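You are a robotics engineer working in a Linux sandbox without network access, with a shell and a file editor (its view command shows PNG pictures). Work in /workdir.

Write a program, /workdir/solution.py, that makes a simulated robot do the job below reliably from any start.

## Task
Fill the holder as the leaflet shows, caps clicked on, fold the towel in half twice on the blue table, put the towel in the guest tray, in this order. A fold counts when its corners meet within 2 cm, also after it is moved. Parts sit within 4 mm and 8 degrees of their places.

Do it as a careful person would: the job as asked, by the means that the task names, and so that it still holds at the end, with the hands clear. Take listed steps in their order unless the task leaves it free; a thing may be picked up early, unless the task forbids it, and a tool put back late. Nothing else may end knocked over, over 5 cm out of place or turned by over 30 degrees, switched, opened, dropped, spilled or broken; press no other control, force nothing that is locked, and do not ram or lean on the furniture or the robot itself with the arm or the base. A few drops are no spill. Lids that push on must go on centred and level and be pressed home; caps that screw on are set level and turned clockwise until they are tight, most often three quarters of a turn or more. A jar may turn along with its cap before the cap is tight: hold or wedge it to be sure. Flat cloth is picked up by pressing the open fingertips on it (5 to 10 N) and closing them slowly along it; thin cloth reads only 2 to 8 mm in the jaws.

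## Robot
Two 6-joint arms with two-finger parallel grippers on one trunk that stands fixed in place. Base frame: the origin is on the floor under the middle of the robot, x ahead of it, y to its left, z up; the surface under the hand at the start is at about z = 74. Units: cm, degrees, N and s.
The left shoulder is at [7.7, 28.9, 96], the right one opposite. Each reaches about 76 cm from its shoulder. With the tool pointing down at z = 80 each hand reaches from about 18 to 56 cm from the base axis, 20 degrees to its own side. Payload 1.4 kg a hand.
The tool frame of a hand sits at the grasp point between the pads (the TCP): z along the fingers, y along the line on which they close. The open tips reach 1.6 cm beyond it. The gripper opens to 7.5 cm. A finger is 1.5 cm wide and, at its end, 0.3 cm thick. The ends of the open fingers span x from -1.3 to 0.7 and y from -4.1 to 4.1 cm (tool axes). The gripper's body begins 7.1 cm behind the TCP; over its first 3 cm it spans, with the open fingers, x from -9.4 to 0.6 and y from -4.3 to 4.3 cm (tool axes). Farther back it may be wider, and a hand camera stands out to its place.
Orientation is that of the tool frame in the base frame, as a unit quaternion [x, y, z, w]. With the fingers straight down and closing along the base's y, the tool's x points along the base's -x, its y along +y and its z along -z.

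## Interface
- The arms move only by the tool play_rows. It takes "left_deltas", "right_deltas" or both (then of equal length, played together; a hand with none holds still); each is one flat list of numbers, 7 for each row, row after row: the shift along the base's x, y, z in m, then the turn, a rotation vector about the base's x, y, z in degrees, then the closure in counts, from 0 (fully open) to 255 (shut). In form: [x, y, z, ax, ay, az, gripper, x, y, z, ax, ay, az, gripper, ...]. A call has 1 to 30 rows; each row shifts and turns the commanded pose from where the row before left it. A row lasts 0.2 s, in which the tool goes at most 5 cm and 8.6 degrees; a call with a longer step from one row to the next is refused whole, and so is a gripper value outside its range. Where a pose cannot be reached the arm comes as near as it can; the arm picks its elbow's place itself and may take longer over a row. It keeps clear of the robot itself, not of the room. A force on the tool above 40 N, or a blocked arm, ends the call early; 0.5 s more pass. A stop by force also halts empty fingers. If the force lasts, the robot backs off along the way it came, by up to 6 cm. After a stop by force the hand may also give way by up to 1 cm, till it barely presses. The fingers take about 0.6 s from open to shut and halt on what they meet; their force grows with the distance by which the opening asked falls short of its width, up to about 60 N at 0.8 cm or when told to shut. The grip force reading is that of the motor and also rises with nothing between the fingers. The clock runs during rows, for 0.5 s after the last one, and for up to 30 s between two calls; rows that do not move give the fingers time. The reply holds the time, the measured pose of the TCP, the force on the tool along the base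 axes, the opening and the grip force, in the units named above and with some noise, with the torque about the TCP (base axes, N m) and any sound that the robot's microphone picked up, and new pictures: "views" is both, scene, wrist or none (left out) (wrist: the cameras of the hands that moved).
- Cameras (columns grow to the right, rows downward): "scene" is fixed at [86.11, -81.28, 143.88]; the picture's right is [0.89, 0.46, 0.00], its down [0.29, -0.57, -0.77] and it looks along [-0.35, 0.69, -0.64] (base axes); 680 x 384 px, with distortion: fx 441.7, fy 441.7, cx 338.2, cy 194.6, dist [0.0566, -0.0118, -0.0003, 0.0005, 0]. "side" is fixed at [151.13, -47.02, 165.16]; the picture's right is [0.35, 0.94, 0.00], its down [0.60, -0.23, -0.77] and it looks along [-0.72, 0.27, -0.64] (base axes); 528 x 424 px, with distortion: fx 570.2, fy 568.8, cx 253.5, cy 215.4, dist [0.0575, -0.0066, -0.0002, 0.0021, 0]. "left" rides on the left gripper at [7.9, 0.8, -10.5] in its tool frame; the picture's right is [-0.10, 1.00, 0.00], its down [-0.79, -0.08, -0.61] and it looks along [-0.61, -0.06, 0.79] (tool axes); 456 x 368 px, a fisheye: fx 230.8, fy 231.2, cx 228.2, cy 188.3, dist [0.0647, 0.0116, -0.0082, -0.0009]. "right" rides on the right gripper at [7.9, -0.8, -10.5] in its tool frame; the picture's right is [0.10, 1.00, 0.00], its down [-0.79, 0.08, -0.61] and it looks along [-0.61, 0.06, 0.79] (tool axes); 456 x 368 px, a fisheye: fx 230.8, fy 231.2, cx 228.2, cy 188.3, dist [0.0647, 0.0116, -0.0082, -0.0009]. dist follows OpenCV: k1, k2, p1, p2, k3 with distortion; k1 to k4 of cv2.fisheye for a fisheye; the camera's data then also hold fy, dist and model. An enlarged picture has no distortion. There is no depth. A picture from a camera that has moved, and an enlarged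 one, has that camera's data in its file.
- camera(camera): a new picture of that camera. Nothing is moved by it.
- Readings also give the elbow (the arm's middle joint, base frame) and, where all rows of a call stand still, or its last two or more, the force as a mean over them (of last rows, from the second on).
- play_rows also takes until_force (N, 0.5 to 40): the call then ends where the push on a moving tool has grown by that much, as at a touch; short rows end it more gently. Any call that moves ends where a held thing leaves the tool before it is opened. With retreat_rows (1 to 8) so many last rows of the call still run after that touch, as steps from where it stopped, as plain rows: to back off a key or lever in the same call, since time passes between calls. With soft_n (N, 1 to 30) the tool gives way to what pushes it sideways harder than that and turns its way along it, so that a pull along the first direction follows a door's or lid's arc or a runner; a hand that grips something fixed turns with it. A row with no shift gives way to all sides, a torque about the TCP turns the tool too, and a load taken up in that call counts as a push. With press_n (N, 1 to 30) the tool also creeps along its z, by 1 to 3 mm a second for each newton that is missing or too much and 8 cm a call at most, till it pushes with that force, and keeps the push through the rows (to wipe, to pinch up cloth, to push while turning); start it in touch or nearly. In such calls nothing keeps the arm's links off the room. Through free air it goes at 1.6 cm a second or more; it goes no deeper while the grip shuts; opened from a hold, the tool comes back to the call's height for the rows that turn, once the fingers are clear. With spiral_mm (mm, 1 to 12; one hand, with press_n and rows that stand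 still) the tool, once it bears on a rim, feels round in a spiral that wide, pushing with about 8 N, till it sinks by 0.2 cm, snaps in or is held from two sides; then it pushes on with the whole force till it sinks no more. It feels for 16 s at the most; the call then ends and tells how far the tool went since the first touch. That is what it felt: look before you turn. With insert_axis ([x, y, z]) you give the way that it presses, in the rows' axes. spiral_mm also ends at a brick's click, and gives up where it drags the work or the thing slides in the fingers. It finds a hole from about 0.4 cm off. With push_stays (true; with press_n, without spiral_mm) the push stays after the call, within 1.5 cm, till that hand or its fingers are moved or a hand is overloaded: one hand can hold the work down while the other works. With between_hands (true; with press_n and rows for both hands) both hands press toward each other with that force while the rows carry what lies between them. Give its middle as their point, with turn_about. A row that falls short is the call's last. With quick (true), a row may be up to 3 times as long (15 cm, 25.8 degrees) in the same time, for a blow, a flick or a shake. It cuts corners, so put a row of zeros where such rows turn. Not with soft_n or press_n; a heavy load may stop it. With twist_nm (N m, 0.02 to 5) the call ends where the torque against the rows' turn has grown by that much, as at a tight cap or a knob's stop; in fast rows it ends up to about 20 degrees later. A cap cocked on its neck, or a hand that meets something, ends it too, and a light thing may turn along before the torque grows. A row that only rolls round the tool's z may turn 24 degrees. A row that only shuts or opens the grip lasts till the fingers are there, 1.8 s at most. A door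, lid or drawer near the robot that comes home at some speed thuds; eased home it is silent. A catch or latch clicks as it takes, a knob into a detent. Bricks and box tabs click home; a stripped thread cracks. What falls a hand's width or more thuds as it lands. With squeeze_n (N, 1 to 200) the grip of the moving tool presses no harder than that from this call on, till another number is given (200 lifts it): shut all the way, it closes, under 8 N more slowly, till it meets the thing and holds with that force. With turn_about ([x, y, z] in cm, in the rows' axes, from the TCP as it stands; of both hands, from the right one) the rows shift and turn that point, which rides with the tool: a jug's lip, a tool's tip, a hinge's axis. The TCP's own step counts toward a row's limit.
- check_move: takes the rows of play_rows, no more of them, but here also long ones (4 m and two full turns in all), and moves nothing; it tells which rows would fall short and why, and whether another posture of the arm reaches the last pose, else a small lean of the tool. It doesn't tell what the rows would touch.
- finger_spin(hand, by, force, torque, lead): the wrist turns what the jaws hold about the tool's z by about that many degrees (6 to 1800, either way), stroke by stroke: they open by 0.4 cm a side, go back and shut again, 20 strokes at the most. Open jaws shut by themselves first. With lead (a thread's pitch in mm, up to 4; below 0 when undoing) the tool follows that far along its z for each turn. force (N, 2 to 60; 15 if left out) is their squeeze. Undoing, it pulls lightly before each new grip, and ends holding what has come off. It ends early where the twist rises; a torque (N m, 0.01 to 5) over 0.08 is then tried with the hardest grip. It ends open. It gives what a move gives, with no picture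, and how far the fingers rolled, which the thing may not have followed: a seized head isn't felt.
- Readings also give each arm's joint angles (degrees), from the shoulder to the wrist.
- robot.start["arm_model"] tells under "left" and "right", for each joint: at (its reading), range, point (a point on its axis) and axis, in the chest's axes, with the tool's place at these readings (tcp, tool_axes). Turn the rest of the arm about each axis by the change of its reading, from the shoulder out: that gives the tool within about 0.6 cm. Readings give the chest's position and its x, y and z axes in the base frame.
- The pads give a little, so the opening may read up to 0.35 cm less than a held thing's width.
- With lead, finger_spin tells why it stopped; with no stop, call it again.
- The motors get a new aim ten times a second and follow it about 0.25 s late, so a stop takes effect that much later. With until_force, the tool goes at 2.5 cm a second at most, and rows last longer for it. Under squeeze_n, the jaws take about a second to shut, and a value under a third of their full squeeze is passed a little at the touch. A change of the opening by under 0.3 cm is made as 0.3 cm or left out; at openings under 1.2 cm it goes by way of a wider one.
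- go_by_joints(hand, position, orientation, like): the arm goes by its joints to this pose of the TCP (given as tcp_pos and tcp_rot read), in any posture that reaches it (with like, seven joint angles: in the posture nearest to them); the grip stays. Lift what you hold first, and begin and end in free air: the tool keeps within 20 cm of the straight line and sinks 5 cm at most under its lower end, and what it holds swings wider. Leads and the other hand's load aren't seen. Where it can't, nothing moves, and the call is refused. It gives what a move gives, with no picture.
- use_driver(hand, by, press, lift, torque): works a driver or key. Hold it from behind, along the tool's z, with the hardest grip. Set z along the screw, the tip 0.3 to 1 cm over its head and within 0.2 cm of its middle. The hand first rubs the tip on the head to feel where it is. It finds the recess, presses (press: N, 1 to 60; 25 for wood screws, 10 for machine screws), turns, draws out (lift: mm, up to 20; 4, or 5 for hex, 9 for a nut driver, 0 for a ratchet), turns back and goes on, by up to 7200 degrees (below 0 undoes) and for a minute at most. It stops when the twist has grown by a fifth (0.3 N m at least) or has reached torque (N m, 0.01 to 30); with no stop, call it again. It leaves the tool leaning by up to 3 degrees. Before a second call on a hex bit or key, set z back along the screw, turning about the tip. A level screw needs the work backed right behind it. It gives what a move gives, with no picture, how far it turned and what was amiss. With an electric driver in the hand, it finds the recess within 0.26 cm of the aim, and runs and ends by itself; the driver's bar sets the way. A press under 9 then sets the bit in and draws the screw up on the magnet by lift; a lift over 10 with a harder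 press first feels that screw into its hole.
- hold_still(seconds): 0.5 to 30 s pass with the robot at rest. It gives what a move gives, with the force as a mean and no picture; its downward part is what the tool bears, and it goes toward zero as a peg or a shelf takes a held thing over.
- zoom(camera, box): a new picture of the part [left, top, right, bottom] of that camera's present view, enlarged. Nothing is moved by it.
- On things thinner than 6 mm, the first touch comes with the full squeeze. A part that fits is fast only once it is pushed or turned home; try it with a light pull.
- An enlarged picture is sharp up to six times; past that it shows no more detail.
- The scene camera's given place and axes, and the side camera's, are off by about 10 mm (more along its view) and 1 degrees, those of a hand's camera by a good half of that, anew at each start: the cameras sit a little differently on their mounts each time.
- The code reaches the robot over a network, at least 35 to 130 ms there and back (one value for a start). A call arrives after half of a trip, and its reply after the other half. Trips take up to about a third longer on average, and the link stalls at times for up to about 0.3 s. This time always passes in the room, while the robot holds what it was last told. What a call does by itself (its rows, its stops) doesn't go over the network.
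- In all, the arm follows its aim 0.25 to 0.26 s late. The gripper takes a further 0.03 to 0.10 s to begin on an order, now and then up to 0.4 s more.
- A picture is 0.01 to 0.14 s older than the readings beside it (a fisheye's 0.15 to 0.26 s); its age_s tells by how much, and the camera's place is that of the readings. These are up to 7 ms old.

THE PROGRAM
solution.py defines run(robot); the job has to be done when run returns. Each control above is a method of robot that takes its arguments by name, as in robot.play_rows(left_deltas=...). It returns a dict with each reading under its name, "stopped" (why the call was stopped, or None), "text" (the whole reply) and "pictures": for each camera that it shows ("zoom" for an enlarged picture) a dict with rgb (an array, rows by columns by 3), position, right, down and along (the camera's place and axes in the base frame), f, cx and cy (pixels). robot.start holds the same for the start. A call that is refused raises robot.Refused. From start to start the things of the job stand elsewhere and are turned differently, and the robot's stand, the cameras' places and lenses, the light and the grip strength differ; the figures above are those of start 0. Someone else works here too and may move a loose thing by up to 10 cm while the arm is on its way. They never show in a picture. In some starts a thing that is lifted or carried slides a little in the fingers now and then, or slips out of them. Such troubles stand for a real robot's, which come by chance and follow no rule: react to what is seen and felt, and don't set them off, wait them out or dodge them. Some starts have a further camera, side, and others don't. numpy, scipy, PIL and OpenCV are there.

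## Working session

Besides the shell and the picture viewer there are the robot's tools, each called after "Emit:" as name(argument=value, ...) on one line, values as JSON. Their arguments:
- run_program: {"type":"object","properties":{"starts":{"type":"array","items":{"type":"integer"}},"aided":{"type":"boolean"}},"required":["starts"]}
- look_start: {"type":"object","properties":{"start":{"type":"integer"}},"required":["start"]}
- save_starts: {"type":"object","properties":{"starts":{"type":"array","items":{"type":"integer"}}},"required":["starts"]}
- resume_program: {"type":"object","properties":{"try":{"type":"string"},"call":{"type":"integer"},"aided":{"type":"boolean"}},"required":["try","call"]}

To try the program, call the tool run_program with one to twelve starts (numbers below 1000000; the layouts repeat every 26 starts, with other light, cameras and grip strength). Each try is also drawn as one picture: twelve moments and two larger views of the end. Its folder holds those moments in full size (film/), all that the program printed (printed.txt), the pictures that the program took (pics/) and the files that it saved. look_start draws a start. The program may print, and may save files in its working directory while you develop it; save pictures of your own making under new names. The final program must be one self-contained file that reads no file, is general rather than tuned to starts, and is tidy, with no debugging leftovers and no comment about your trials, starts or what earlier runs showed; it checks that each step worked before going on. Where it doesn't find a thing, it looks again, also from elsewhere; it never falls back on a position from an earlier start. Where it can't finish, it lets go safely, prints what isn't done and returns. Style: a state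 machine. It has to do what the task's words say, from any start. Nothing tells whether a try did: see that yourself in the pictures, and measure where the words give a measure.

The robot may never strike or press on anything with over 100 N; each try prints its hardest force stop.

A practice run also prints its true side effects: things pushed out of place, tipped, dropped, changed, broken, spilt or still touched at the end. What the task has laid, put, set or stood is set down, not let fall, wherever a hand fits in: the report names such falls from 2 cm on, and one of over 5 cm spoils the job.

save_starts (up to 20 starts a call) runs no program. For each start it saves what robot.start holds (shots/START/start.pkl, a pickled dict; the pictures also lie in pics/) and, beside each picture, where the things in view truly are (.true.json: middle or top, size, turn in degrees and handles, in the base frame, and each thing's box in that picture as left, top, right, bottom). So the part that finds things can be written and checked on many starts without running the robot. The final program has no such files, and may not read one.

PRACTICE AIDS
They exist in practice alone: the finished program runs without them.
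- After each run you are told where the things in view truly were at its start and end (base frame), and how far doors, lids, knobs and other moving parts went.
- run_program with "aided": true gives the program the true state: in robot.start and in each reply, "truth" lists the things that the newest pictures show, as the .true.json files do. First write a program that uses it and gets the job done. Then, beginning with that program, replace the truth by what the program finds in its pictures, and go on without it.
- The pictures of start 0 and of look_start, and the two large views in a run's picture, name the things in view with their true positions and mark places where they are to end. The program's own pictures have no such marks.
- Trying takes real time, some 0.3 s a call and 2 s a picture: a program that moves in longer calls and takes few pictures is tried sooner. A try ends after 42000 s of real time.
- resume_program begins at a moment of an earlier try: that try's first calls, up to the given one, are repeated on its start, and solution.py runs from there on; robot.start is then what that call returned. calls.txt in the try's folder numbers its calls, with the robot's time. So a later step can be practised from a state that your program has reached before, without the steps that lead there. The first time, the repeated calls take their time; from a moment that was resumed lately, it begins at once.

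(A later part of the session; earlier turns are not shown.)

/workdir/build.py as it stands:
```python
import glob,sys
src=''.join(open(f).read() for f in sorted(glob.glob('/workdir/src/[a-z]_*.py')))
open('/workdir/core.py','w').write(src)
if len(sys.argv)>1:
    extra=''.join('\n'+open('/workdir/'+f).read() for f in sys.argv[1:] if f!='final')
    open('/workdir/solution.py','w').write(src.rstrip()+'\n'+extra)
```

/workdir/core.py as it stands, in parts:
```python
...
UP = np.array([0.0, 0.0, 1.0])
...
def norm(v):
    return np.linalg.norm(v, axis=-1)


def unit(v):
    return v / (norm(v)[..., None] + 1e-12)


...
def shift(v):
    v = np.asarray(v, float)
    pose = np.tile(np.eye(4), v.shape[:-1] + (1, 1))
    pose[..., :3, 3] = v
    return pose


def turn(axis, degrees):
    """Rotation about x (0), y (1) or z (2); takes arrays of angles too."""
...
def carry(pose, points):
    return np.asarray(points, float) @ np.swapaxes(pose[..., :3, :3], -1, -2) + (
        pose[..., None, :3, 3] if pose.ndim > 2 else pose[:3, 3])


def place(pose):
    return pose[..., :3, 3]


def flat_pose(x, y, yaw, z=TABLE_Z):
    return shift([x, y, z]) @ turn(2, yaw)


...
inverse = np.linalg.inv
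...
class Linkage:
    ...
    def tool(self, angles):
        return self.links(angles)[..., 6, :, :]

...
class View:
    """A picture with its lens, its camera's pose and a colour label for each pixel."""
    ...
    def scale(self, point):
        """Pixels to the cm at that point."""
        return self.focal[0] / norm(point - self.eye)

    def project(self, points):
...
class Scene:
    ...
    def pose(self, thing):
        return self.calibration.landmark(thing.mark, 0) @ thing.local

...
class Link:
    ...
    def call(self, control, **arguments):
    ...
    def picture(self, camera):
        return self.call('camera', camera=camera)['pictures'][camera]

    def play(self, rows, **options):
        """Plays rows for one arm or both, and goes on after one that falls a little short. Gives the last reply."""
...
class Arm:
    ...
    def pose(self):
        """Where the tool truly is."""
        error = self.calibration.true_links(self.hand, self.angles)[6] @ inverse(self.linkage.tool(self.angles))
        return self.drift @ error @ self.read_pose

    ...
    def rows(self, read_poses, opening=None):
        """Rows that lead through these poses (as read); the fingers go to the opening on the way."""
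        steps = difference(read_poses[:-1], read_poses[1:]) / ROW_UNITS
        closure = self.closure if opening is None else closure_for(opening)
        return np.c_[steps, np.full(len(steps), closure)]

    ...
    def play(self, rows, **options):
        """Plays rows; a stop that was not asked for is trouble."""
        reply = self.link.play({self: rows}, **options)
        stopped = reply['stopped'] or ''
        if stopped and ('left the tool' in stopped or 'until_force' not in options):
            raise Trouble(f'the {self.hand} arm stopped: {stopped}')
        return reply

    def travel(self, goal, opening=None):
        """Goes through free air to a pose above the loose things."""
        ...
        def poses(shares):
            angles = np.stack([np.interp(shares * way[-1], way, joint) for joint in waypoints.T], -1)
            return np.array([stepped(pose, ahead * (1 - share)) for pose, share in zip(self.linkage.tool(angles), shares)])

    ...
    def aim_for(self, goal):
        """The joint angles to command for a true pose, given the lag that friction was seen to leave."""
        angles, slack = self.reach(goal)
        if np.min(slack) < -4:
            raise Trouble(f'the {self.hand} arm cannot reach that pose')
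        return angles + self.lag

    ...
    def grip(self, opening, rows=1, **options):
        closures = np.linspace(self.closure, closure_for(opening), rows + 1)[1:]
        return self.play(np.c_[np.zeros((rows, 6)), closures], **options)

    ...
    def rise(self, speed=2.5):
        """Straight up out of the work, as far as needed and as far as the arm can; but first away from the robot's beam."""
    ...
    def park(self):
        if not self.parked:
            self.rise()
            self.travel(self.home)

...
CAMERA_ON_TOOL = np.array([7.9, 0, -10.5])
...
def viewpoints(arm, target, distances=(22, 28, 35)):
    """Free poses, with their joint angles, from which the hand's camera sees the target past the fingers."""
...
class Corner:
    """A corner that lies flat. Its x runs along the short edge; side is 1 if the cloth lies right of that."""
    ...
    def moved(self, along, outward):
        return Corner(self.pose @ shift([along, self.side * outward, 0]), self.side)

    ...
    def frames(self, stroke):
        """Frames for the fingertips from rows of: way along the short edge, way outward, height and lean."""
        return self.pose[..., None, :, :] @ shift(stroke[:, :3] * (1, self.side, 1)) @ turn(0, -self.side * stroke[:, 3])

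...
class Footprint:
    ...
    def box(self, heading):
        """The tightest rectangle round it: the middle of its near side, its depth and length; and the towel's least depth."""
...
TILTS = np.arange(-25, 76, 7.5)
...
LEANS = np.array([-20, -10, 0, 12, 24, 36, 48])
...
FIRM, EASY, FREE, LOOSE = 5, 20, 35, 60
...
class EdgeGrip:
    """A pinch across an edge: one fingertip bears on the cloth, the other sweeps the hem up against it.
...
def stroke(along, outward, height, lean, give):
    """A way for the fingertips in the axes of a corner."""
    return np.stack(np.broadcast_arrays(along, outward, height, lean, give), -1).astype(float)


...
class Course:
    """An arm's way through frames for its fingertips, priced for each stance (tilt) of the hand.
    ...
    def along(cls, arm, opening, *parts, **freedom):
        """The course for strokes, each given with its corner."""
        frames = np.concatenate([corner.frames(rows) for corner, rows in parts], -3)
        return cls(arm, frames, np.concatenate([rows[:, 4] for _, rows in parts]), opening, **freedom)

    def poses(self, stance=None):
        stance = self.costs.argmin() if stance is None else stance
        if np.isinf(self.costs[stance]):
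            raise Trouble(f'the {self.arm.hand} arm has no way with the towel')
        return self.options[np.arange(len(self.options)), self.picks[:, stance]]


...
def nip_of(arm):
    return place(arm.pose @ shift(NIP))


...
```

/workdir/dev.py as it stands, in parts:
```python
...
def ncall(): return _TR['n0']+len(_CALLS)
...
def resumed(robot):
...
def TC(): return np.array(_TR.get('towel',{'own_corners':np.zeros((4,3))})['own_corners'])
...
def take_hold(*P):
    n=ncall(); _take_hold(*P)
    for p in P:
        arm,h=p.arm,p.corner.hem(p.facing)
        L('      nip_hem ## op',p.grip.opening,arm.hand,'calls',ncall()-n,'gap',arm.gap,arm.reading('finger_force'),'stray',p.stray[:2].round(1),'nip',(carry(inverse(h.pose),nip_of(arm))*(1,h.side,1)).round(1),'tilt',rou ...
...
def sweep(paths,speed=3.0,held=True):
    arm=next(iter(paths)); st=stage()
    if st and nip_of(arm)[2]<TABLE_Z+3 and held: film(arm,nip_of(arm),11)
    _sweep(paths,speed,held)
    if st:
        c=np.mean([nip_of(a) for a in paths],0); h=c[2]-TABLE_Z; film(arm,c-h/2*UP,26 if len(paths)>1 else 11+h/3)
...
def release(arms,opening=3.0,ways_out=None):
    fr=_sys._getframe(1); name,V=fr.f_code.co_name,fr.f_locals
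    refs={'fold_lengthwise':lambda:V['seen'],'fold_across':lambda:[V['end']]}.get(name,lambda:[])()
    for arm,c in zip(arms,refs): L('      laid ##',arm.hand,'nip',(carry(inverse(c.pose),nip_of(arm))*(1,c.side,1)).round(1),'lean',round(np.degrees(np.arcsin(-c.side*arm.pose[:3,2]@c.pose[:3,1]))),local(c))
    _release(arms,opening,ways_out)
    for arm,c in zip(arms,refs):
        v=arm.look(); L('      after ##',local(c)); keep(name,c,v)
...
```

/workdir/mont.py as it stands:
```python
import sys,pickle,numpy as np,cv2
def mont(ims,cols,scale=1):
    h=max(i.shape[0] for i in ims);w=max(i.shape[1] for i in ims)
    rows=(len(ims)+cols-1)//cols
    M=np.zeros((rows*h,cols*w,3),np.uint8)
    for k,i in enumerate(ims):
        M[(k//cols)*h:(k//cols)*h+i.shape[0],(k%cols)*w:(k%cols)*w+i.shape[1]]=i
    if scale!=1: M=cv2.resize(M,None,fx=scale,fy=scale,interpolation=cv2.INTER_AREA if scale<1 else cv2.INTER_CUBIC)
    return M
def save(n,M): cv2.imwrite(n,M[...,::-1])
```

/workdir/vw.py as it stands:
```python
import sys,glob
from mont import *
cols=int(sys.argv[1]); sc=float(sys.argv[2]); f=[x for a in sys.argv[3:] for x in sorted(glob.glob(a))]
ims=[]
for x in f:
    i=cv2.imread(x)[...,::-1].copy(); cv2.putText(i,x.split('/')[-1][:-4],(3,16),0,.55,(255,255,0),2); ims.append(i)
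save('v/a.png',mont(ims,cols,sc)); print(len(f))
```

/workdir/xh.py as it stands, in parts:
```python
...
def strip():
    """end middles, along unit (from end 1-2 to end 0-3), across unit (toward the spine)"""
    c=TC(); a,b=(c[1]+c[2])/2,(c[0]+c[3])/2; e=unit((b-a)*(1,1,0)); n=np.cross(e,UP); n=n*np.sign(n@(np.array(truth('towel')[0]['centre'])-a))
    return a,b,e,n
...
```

```bash
cd /workdir && echo "093_start258/snap/446.pkl:446" >> resume.txt && cat > x7.py <<'E'
V=dict(edge='end',along=5.0,op=7.4,lean=26,rest=1.2,press=12.,drag=.6,clear=1.,down=40,h=1.3,open=4.,sq=200,tray=0,tilt=None,run=.85,hang=35)
class BlindPinch(Pinch):
    def aim(self): pass
def shot(job,c,half,tag):
    cam=job.link.fixed_cameras[0]; v=_TR[cam]=_TR.get(cam) or View(job.link.picture(cam))
    px=v.project(c); s=half*v.scale(c); box=np.clip(np.r_[px-s,px+s],0,np.r_[v.size,v.size])
    cv2.imwrite('z%04d_%s.png'%(ncall(),tag),job.link.call('zoom',camera=cam,box=[int(b) for b in box])['pictures']['zoom']['rgb'][...,::-1])
def spy(arm,c,half,tag):
    v=View(arm.link.picture(arm.hand)); px=v.project(c); s=half*v.scale(c); box=np.clip(np.r_[px-s,px+s],0,np.r_[v.size,v.size])
    if min(box[2:]-box[:2])>15: cv2.imwrite('z%04d_%s.png'%(ncall(),tag),arm.link.call('zoom',camera=arm.hand,box=[int(b) for b in box])['pictures']['zoom']['rgb'][...,::-1])
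def offsets(tag,K,o):
    q=carry(inverse(K.pose),TC()[o])*(1,K.side,1)
    print(tag,'%.1f/%.1f'%(norm((q-np.roll(q,1,0))[:,:2]).max(),norm((q-np.roll(q,2,0))[:,:2]).max()),'a',q[0].round(1),'bcd',*(q[1:]-q[0]*(1,1,0)).round(1))
def main(robot):
    job,state=resumed(robot); arms=job.arms
    lines=open('/workdir/variants.txt').read().strip().split('\n'); mine=[l for l in lines if l.startswith(str(_START))][0]; lines.remove(mine)
    open('/workdir/variants.txt','w').write('\n'.join(lines)+'\n')
    V.update(eval('dict(%s)'%mine[4:])); print(mine); exec(V.get('code',''),globals())
    K=job.ends[1]; s=K.side; shot(job,carry(K.pose,[6,-s*6,0]),12,'before'); o=np.argsort(TC()[:,2]); K=Corner(flat_pose(*TC()[o[0],:2],K.heading),s); offsets('0',K,o)
    hem,H,mid={'end':(K,20.3,6.7),'open':(Corner(K.pose@turn(2,-90*s),-s),13,10),'closed':(Corner(K.moved(12.8,0).pose@turn(2,-90*s),s),13,10),
       'diag':(Corner(K.pose@turn(2,V.get('ang',35)*s),s),23.5,0),'crease':(Corner(K.moved(0,-20.3).pose,-s),20.3,6.5)}[V['edge']]
    g=EdgeGrip(4,V['along'],V['op'],V['lean'],V['rest'],V['press'],V['drag'],V['clear'],V.get('floor',-.3),15)
    k=(H-2.6)/17.7; sunk=np.array([-4, 0, 1.5, 3.5, 6, 10, 14, 17.7]); sunk[3:]=np.interp(sunk[3:],(1.5,17.7),(1.5,17.7*k))
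    ahead=V['run']*sunk.clip(0)+V.get('kick',4)*(1-np.exp(-(sunk+1).clip(0)/4)); aside=np.interp(sunk,(2,17.7*k),(V.get('skew',1.6)*(mid-g.along),0))
    lift=np.r_[g.start,stroke(g.along+aside[0]*np.array([0,.1,.3,.6]),-g.hem-np.array([0,3,8,12])*k**2,np.array([5,11,17,23])*k**.8,g.lean,[10,15,EASY,EASY])]
    lay=stroke(g.along+aside,ahead-ahead[-1]-3.2,17.7*k+1.3-sunk,np.linspace(V['hang'],V['down'],8),[EASY]+[8]*6+[FIRM]); lay[-1,2]=V['h']; lay[-2,2]=max(lay[-2,2],V['h']+1)
    if 'path' in V: lift=np.r_[g.start,stroke(*np.array(V['path'])[:1].T,15)]; lay=stroke(*np.array(V['path']).T,8)
    A=[Course.along(a,g.opening,(hem,lift)) for a in arms]; B=[Course.along(a,4,(hem,lay),leans=hem.side*LEANS) for a in arms]
    costs=np.array([a.costs+b.costs for a,b in zip(A,B)])
    if V['tilt'] is not None: costs=costs+abs(TILTS-V['tilt'])
    if 'arm' in V: costs[1-V['arm']]=np.inf
    i,st=np.unravel_index(costs.argmin(),costs.shape); arm=arms[i]; P=A[i].poses(st); Q=B[i].poses(st); arm.other.park()
    eye=lambda c,half,tag:shot(job,c,half,tag)
    if V.get('spy'):
        ot=arm.other; c=carry(K.pose,[2,-s*3,2]); poses,angles=viewpoints(ot,c,(28,34,40)); e=unit(place(poses@shift(CAMERA_ON_TOOL))-c)
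        for j in np.argsort(-e@unit(K.pose[:3,:3]@np.array([-1,-.6*s,.5]))):
            if norm(place(poses[j])-c)>22:
                try: ot.travel(poses[j],7.5); eye=lambda c,half,tag:spy(ot,c,half,tag); break
                except Trouble: pass
    take_hold(BlindPinch(arm,g,hem,P)); print(arm.hand,'tilt',TILTS[st],'cost %.1f'%costs.min(),'gap',arm.gap,'nip',(carry(inverse(K.pose),nip_of(arm))*(1,s,1)).round(1))
    if V['sq']!=200: arm.grip(0,squeeze_n=V['sq'])
    eye(nip_of(arm),9,'pinched'); offsets('p',K,o)
    sweep({arm:P[2:]}); sweep({arm:Q[:1]}); shot(job,nip_of(arm)-7*UP,16,'hang')
    sweep({arm:Q[1:]},V.get('speed',2)); eye(nip_of(arm),9,'laid'); offsets('l',K,o)
    at=lambda r:hem.frames(lay[-1:]+(*r[:4],0))[0]@inverse(hem.frames(lay[-1:])[0])@Q[-1]
    if 'rel' in V:
        R=np.r_[[[0,0,0,0,0]],V['rel']]; R=np.concatenate([np.linspace(a,b,6)[1:] for a,b in zip(R[:-1],R[1:])])
        for _ in range(1):
            r=arm.link.play({arm:arm.rows(np.concatenate([[arm.command],arm.linkage.tool(arm.aim_for(np.array([at(r) for r in R])))]),R[:,4])})
            if r['stopped']: print(r['stopped'][:70])
        arm.rise(1.5)
    else: release([arm],V['open'])
    eye(TC().mean(0),9,'free'); offsets('F',K,o)
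E
cat > variants.txt <<'E'
258 tilt=-2.5,arm=1,spy=1
258 tilt=-2.5,arm=1,spy=1,along=8.5
258 tilt=-2.5,arm=1,spy=1,along=2.5
258 arm=1,spy=1,edge='diag',along=0,clear=.5
258 arm=1,spy=1,edge='closed',along=9
258 arm=1,spy=1,edge='open',along=9
E
grep -n "def viewpoints" -A14 src/*.py | head -30; rm -f FILM; python build.py dev.py x7.py
```

```text
src/f_holder.py:21:def viewpoints(arm, target, distances=(22, 28, 35)):
src/f_holder.py-22-    """Free poses, with their joint angles, from which the hand's camera sees the target past the fingers."""
src/f_holder.py-23-    swivel, tilt, roll, distance = grid([-70, -35, 0, 35, 70], [-30, -15, 0, 20, 40], [-45, 0, 45], distances).T
src/f_holder.py-24-    poses = tool_pose(target, arm.heading_to(target) + swivel, tilt, roll)
src/f_holder.py-25-    poses = poses @ shift(-CAMERA_ON_TOOL - np.outer(distance, FREE_SIGHT))
src/f_holder.py-26-    angles, slack = arm.reach(poses)
src/f_holder.py-27-    poses, angles = poses[slack > 4], angles[slack > 4]
src/f_holder.py-28-    free = (arm.room(angles) > 1.5) & in_sight(poses, target)
src/f_holder.py-29-    return poses[free], angles[free]
src/f_holder.py-30-
src/f_holder.py-31-
src/f_holder.py-32-def look_at(arm, target, distances=(22, 28, 35), novelty=1.0, steep=0.0):
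src/f_holder.py-33-    """Looks at a point from a posture that is near at hand yet unlike the earlier ones."""
src/f_holder.py-34-    poses, angles = viewpoints(arm, target, distances)
src/f_holder.py-35-    earlier = np.array([shot[1] for shot in arm.calibration.shots[arm.hand]])
```

Emit:
resume_program(try="093_start258", call=446, aided=true)

```text
start 258: the program ran to its end; ended at 804 s after 20 calls; force stops 0; side effects: none; picture: runs/094_start258/film.png
truly, at the start (base frame, cm): mini shampoo bottle middle [36.0, 27.1, 77.6], turned -161.0 degrees; mini hair oil bottle middle [55.2, 32.0, 77.6], turned 50.0 degrees; mini body wash bottle middle [47.2, 36.0, 77.6], turned -162.0 degrees; mini lotion bottle middle [24.9, 16.7, 77.6], turned 35.0 degrees; talc shaker middle [39.7, 17.7, 77.3], turned 35.0 degrees; bottle cap middle [28.6, 31.1, 74.8], turned 89.0 degrees; bottle cap middle [39.4, 36.9, 74.8], turned 35.0 degrees; bottle cap middle [33.8, 20.6, 74.8], turned -89.0 degrees; towel middle [34.3, 1.2, 76.4], its own corners [[33.6, 10.9, 74.3], [30.6, -2.7, 74.3], [28.6, -3.2, 76.9], [39.6, 12.1, 74.8]], 23% lying open; blue table top [49.0, -2.0, 74.0], turned -90.0 degrees; tray top [35.8, -34.6, 74.5], turned -117.0 degrees; bottle holder middle [47.5, -2.0, 75.2], turned -90.0 degrees; guest tray middle [35.8, -34.6, 75.4], turned -117.0 degrees
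truly, at the end (base frame, cm): mini shampoo bottle middle [47.4, 9.3, 78.4], turned 118.0 degrees; mini hair oil bottle middle [47.5, 3.7, 78.4], turned -14.0 degrees; mini body wash bottle middle [47.4, -1.9, 78.4], turned 121.0 degrees; mini lotion bottle middle [47.5, -7.7, 78.4], turned 23.0 degrees; talc shaker middle [47.6, -13.1, 78.1], turned 78.0 degrees; bottle cap middle [47.5, 3.7, 81.9], turned 159.0 degrees; bottle cap middle [47.4, -1.9, 81.9], turned -14.0 degrees; bottle cap middle [47.4, 9.3, 81.9], turned 151.0 degrees; bottle cap middle [47.5, -7.7, 81.9], turned -113.0 degrees; towel middle [32.2, -1.5, 75.2], its own corners [[24.3, -8.7, 75.8], [25.4, -10.1, 74.3], [25.1, -10.5, 74.9], [24.6, -10.5, 75.7]], 26% lying open; blue table top [49.0, -2.0, 74.0], turned -90.0 degrees; tray top [35.8, -34.6, 74.5], turned -117.0 degrees; bottle holder middle [47.5, -2.0, 75.2], turned -90.0 degrees; guest tray middle [35.8, -34.6, 75.4], turned -117.0 degrees; leaflet middle [70.6, -12.7, 87.3], turned -86.0 degrees
258 tilt=-2.5,arm=1,spy=1
0 1.7/1.4 a [0.  0.  0.3] bcd [-0.1 -0.2  1.2] [0.1 0.1 1.9] [-0.  -1.6  2.2]
right tilt -2.5 cost 2.8 gap 1.29 nip [ 5.  -1.9  0.2]
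p 1.5/1.4 a [1.8 1.6 0.3] bcd [0.  0.5 0.5] [-0.3  0.8  1.4] [-0.9 -0.6  3.2]
l 2.0/1.8 a [ 1.5 -0.1  0.4] bcd [-0.2  0.5  0.9] [-0.3  0.8  1.9] [-1.2 -1.   3.5]
F 1.8/2.0 a [0.  0.2 0.3] bcd [-0.3  0.4  0.9] [-0.8  0.4  1.7] [-1.1 -1.4  1.8]
```

Emit:
resume_program(try="093_start258", call=446, aided=true)

```text
start 258: the program ran to its end; ended at 808 s after 20 calls; force stops 0; side effects: none; picture: runs/095_start258/film.png
truly, at the start (base frame, cm): mini shampoo bottle middle [36.0, 27.1, 77.6], turned -161.0 degrees; mini hair oil bottle middle [55.2, 32.0, 77.6], turned 50.0 degrees; mini body wash bottle middle [47.2, 36.0, 77.6], turned -162.0 degrees; mini lotion bottle middle [24.9, 16.7, 77.6], turned 35.0 degrees; talc shaker middle [39.7, 17.7, 77.3], turned 35.0 degrees; bottle cap middle [28.6, 31.1, 74.8], turned 89.0 degrees; bottle cap middle [39.4, 36.9, 74.8], turned 35.0 degrees; bottle cap middle [33.8, 20.6, 74.8], turned -89.0 degrees; towel middle [34.3, 1.2, 76.4], its own corners [[33.6, 10.9, 74.3], [30.6, -2.7, 74.3], [28.6, -3.2, 76.9], [39.6, 12.1, 74.8]], 23% lying open; blue table top [49.0, -2.0, 74.0], turned -90.0 degrees; tray top [35.8, -34.6, 74.5], turned -117.0 degrees; bottle holder middle [47.5, -2.0, 75.2], turned -90.0 degrees; guest tray middle [35.8, -34.6, 75.4], turned -117.0 degrees
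truly, at the end (base frame, cm): mini shampoo bottle middle [47.4, 9.3, 78.4], turned 118.0 degrees; mini hair oil bottle middle [47.5, 3.7, 78.4], turned -14.0 degrees; mini body wash bottle middle [47.4, -1.9, 78.4], turned 121.0 degrees; mini lotion bottle middle [47.5, -7.7, 78.4], turned 23.0 degrees; talc shaker middle [47.6, -13.1, 78.1], turned 78.0 degrees; bottle cap middle [47.5, 3.7, 81.9], turned 159.0 degrees; bottle cap middle [47.4, -1.9, 81.9], turned -14.0 degrees; bottle cap middle [47.4, 9.3, 81.9], turned 151.0 degrees; bottle cap middle [47.5, -7.7, 81.9], turned -113.0 degrees; towel middle [31.7, -1.7, 75.2], its own corners [[24.7, -9.3, 76.0], [25.4, -10.9, 74.3], [25.2, -10.6, 75.0], [24.8, -10.8, 75.8]], 26% lying open; blue table top [49.0, -2.0, 74.0], turned -90.0 degrees; tray top [35.8, -34.6, 74.5], turned -117.0 degrees; bottle holder middle [47.5, -2.0, 75.2], turned -90.0 degrees; guest tray middle [35.8, -34.6, 75.4], turned -117.0 degrees; leaflet middle [70.6, -12.7, 87.3], turned -86.0 degrees
258 tilt=-2.5,arm=1,spy=1,along=8.5
0 1.7/1.4 a [0.  0.  0.3] bcd [-0.1 -0.2  1.2] [0.1 0.1 1.9] [-0.  -1.6  2.2]
right tilt -2.5 cost 3.3 gap 1.29 nip [ 8.5 -1.9  0.2]
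p 2.0/1.7 a [1.4 2.1 0.3] bcd [-0.4  0.   1. ] [-0.7  0.2  1.9] [-1.3 -1.5  2.2]
l 2.3/1.5 a [1.8 0.9 0.3] bcd [-1.2 -0.4  0.9] [-1.5 -0.1  1.6] [-1.8 -1.5  2.1]
F 1.7/1.4 a [0.  1.  0.3] bcd [-0.2 -0.3  1. ] [-0.6 -0.1  1.8] [-0.7 -1.6  2. ]
```

Emit:
resume_program(try="093_start258", call=446, aided=true)

```text
start 258: the program ran to its end; ended at 808 s after 20 calls; force stops 0; side effects: none; picture: runs/096_start258/film.png
truly, at the start (base frame, cm): mini shampoo bottle middle [36.0, 27.1, 77.6], turned -161.0 degrees; mini hair oil bottle middle [55.2, 32.0, 77.6], turned 50.0 degrees; mini body wash bottle middle [47.2, 36.0, 77.6], turned -162.0 degrees; mini lotion bottle middle [24.9, 16.7, 77.6], turned 35.0 degrees; talc shaker middle [39.7, 17.7, 77.3], turned 35.0 degrees; bottle cap middle [28.6, 31.1, 74.8], turned 89.0 degrees; bottle cap middle [39.4, 36.9, 74.8], turned 35.0 degrees; bottle cap middle [33.8, 20.6, 74.8], turned -89.0 degrees; towel middle [34.3, 1.2, 76.4], its own corners [[33.6, 10.9, 74.3], [30.6, -2.7, 74.3], [28.6, -3.2, 76.9], [39.6, 12.1, 74.8]], 23% lying open; blue table top [49.0, -2.0, 74.0], turned -90.0 degrees; tray top [35.8, -34.6, 74.5], turned -117.0 degrees; bottle holder middle [47.5, -2.0, 75.2], turned -90.0 degrees; guest tray middle [35.8, -34.6, 75.4], turned -117.0 degrees
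truly, at the end (base frame, cm): mini shampoo bottle middle [47.4, 9.3, 78.4], turned 118.0 degrees; mini hair oil bottle middle [47.5, 3.7, 78.4], turned -14.0 degrees; mini body wash bottle middle [47.4, -1.9, 78.4], turned 121.0 degrees; mini lotion bottle middle [47.5, -7.7, 78.4], turned 23.0 degrees; talc shaker middle [47.6, -13.1, 78.1], turned 78.0 degrees; bottle cap middle [47.5, 3.7, 81.9], turned 159.0 degrees; bottle cap middle [47.4, -1.9, 81.9], turned -14.0 degrees; bottle cap middle [47.4, 9.3, 81.9], turned 151.0 degrees; bottle cap middle [47.5, -7.7, 81.9], turned -113.0 degrees; towel middle [32.4, -1.0, 75.1], its own corners [[24.6, -8.4, 76.0], [25.0, -8.9, 74.3], [24.9, -9.9, 74.8], [24.8, -10.1, 75.4]], 27% lying open; blue table top [49.0, -2.0, 74.0], turned -90.0 degrees; tray top [35.8, -34.6, 74.5], turned -117.0 degrees; bottle holder middle [47.5, -2.0, 75.2], turned -90.0 degrees; guest tray middle [35.8, -34.6, 75.4], turned -117.0 degrees; leaflet middle [70.6, -12.7, 87.3], turned -86.0 degrees
258 tilt=-2.5,arm=1,spy=1,along=2.5
0 1.7/1.4 a [0.  0.  0.3] bcd [-0.1 -0.2  1.2] [0.1 0.1 1.9] [-0.  -1.6  2.2]
right tilt -2.5 cost 3.7 gap 1.2 nip [ 2.5 -1.9  0.2]
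p 1.0/1.3 a [ 0.8 -0.5  0.4] bcd [-0.1  0.7  1. ] [0.1 1.3 1.5] [-0.4  0.4  4.3]
l 1.6/1.2 a [ 0.8 -2.5  1.8] bcd [0.  0.6 2.8] [0.1 1.  3.4] [-0.3 -0.6  5.7]
F 1.7/1.5 a [-0.4 -1.   0.3] bcd [-0.1  1.   0.8] [-0.2  1.2  1.4] [-0.4 -0.5  2. ]
```

Emit:
resume_program(try="093_start258", call=446, aided=true)

```text
start 258: the program ran to its end; ended at 811 s after 23 calls; force stops 0; side effects: none; picture: runs/097_start258/film.png
truly, at the start (base frame, cm): mini shampoo bottle middle [36.0, 27.1, 77.6], turned -161.0 degrees; mini hair oil bottle middle [55.2, 32.0, 77.6], turned 50.0 degrees; mini body wash bottle middle [47.2, 36.0, 77.6], turned -162.0 degrees; mini lotion bottle middle [24.9, 16.7, 77.6], turned 35.0 degrees; talc shaker middle [39.7, 17.7, 77.3], turned 35.0 degrees; bottle cap middle [28.6, 31.1, 74.8], turned 89.0 degrees; bottle cap middle [39.4, 36.9, 74.8], turned 35.0 degrees; bottle cap middle [33.8, 20.6, 74.8], turned -89.0 degrees; towel middle [34.3, 1.2, 76.4], its own corners [[33.6, 10.9, 74.3], [30.6, -2.7, 74.3], [28.6, -3.2, 76.9], [39.6, 12.1, 74.8]], 23% lying open; blue table top [49.0, -2.0, 74.0], turned -90.0 degrees; tray top [35.8, -34.6, 74.5], turned -117.0 degrees; bottle holder middle [47.5, -2.0, 75.2], turned -90.0 degrees; guest tray middle [35.8, -34.6, 75.4], turned -117.0 degrees
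truly, at the end (base frame, cm): mini shampoo bottle middle [47.4, 9.3, 78.4], turned 118.0 degrees; mini hair oil bottle middle [47.5, 3.7, 78.4], turned -14.0 degrees; mini body wash bottle middle [47.4, -1.9, 78.4], turned 121.0 degrees; mini lotion bottle middle [47.5, -7.7, 78.4], turned 23.0 degrees; talc shaker middle [47.6, -13.1, 78.1], turned 78.0 degrees; bottle cap middle [47.5, 3.7, 81.9], turned 159.0 degrees; bottle cap middle [47.4, -1.9, 81.9], turned -14.0 degrees; bottle cap middle [47.4, 9.3, 81.9], turned 151.0 degrees; bottle cap middle [47.5, -7.7, 81.9], turned -113.0 degrees; towel middle [31.3, -1.2, 75.1], its own corners [[23.7, -8.3, 75.9], [24.4, -9.0, 74.3], [24.1, -9.8, 74.6], [23.8, -10.1, 75.1]], 26% lying open; blue table top [49.0, -2.0, 74.0], turned -90.0 degrees; tray top [35.8, -34.6, 74.5], turned -117.0 degrees; bottle holder middle [47.5, -2.0, 75.2], turned -90.0 degrees; guest tray middle [35.8, -34.6, 75.4], turned -117.0 degrees; leaflet middle [70.6, -12.7, 87.3], turned -86.0 degrees
258 arm=1,spy=1,edge='diag',along=0,clear=.5
0 1.7/1.4 a [0.  0.  0.3] bcd [-0.1 -0.2  1.2] [0.1 0.1 1.9] [-0.  -1.6  2.2]
right tilt -10.0 cost 3.7 gap 1.11 nip [ 2.2 -2.9  1. ]
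p 1.0/0.6 a [ 2.2 -3.1  0.6] bcd [-0.4  0.   1.4] [-0.1  0.3  1.8] [-1.  -0.1  6. ]
l 1.2/0.8 a [ 2.4 -3.8  0.6] bcd [-0.4  0.   1.4] [-0.1  0.4  1.8] [-1.2  0.2  5.9]
F 1.8/1.6 a [-1.  -0.9  0.3] bcd [-0.3  0.8  0.6] [-0.6  1.1  1.1] [-0.7 -0.7  1.9]
```

Emit:
resume_program(try="093_start258", call=446, aided=true)

```text
start 258: the program ran to its end; ended at 809 s after 20 calls; force stops 0; side effects: none; picture: runs/098_start258/film.png
truly, at the start (base frame, cm): mini shampoo bottle middle [36.0, 27.1, 77.6], turned -161.0 degrees; mini hair oil bottle middle [55.2, 32.0, 77.6], turned 50.0 degrees; mini body wash bottle middle [47.2, 36.0, 77.6], turned -162.0 degrees; mini lotion bottle middle [24.9, 16.7, 77.6], turned 35.0 degrees; talc shaker middle [39.7, 17.7, 77.3], turned 35.0 degrees; bottle cap middle [28.6, 31.1, 74.8], turned 89.0 degrees; bottle cap middle [39.4, 36.9, 74.8], turned 35.0 degrees; bottle cap middle [33.8, 20.6, 74.8], turned -89.0 degrees; towel middle [34.3, 1.2, 76.4], its own corners [[33.6, 10.9, 74.3], [30.6, -2.7, 74.3], [28.6, -3.2, 76.9], [39.6, 12.1, 74.8]], 23% lying open; blue table top [49.0, -2.0, 74.0], turned -90.0 degrees; tray top [35.8, -34.6, 74.5], turned -117.0 degrees; bottle holder middle [47.5, -2.0, 75.2], turned -90.0 degrees; guest tray middle [35.8, -34.6, 75.4], turned -117.0 degrees
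truly, at the end (base frame, cm): mini shampoo bottle middle [47.4, 9.3, 78.4], turned 118.0 degrees; mini hair oil bottle middle [47.5, 3.7, 78.4], turned -14.0 degrees; mini body wash bottle middle [47.4, -1.9, 78.4], turned 121.0 degrees; mini lotion bottle middle [47.5, -7.7, 78.4], turned 23.0 degrees; talc shaker middle [47.6, -13.1, 78.1], turned 78.0 degrees; bottle cap middle [47.5, 3.7, 81.9], turned 159.0 degrees; bottle cap middle [47.4, -1.9, 81.9], turned -14.0 degrees; bottle cap middle [47.4, 9.3, 81.9], turned 151.0 degrees; bottle cap middle [47.5, -7.7, 81.9], turned -113.0 degrees; towel middle [32.0, 0.6, 75.6], its own corners [[25.6, -6.5, 75.6], [27.6, -7.1, 74.3], [26.7, -8.3, 74.9], [26.7, -8.4, 75.6]], 24% lying open; blue table top [49.0, -2.0, 74.0], turned -90.0 degrees; tray top [35.8, -34.6, 74.5], turned -117.0 degrees; bottle holder middle [47.5, -2.0, 75.2], turned -90.0 degrees; guest tray middle [35.8, -34.6, 75.4], turned -117.0 degrees; leaflet middle [70.6, -12.7, 87.3], turned -86.0 degrees
258 arm=1,spy=1,edge='closed',along=9
0 1.7/1.4 a [0.  0.  0.3] bcd [-0.1 -0.2  1.2] [0.1 0.1 1.9] [-0.  -1.6  2.2]
right tilt 12.5 cost 2.6 gap 1.02 nip [11.6 -9.2  0.3]
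p 1.6/1.3 a [2.9 0.1 0.3] bcd [-0.  -0.3  1.2] [ 0.2 -0.   2. ] [-0.  -1.6  2.2]
l 2.7/2.6 a [ 1.9 -4.   0.3] bcd [-0.7  1.3  1.1] [-0.6  1.4  1.9] [-2.  -0.9  2.4]
F 2.2/2.1 a [ 2.1 -2.8  0.3] bcd [-0.9  1.2  0.9] [-0.9  1.3  1.6] [-2.  -0.6  1.6]
```

Emit:
resume_program(try="093_start258", call=446, aided=true)

```text
start 258: the program ran to its end; ended at 784 s after 6 calls; force stops 0; side effects: none; picture: runs/099_start258/film.png
truly, at the start (base frame, cm): mini shampoo bottle middle [36.0, 27.1, 77.6], turned -161.0 degrees; mini hair oil bottle middle [55.2, 32.0, 77.6], turned 50.0 degrees; mini body wash bottle middle [47.2, 36.0, 77.6], turned -162.0 degrees; mini lotion bottle middle [24.9, 16.7, 77.6], turned 35.0 degrees; talc shaker middle [39.7, 17.7, 77.3], turned 35.0 degrees; bottle cap middle [28.6, 31.1, 74.8], turned 89.0 degrees; bottle cap middle [39.4, 36.9, 74.8], turned 35.0 degrees; bottle cap middle [33.8, 20.6, 74.8], turned -89.0 degrees; towel middle [34.3, 1.2, 76.4], its own corners [[33.6, 10.9, 74.3], [30.6, -2.7, 74.3], [28.6, -3.2, 76.9], [39.6, 12.1, 74.8]], 23% lying open; blue table top [49.0, -2.0, 74.0], turned -90.0 degrees; tray top [35.8, -34.6, 74.5], turned -117.0 degrees; bottle holder middle [47.5, -2.0, 75.2], turned -90.0 degrees; guest tray middle [35.8, -34.6, 75.4], turned -117.0 degrees
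truly, at the end (base frame, cm): mini shampoo bottle middle [47.4, 9.3, 78.4], turned 118.0 degrees; mini hair oil bottle middle [47.5, 3.7, 78.4], turned -14.0 degrees; mini body wash bottle middle [47.4, -1.9, 78.4], turned 121.0 degrees; mini lotion bottle middle [47.5, -7.7, 78.4], turned 23.0 degrees; talc shaker middle [47.6, -13.1, 78.1], turned 78.0 degrees; bottle cap middle [47.5, 3.7, 81.9], turned 159.0 degrees; bottle cap middle [47.4, -1.9, 81.9], turned -14.0 degrees; bottle cap middle [47.4, 9.3, 81.9], turned 151.0 degrees; bottle cap middle [47.5, -7.7, 81.9], turned -113.0 degrees; towel middle [31.7, -0.2, 75.1], its own corners [[25.4, -8.3, 76.2], [25.4, -9.9, 74.3], [25.3, -9.7, 75.2], [25.5, -10.0, 75.9]], 27% lying open; blue table top [49.0, -2.0, 74.0], turned -90.0 degrees; tray top [35.8, -34.6, 74.5], turned -117.0 degrees; bottle holder middle [47.5, -2.0, 75.2], turned -90.0 degrees; guest tray middle [35.8, -34.6, 75.4], turned -117.0 degrees; leaflet middle [70.6, -12.7, 87.3], turned -86.0 degrees
258 arm=1,spy=1,edge='open',along=9
0 1.7/1.4 a [0.  0.  0.3] bcd [-0.1 -0.2  1.2] [0.1 0.1 1.9] [-0.  -1.6  2.2]
<run_path>.Trouble: the right arm stopped: the way is out of reach
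```

```bash
cd /workdir; python vw.py 8 0.5 'runs/09[4-9]_start258/z*_[phlf]*'
```

```text
20
```

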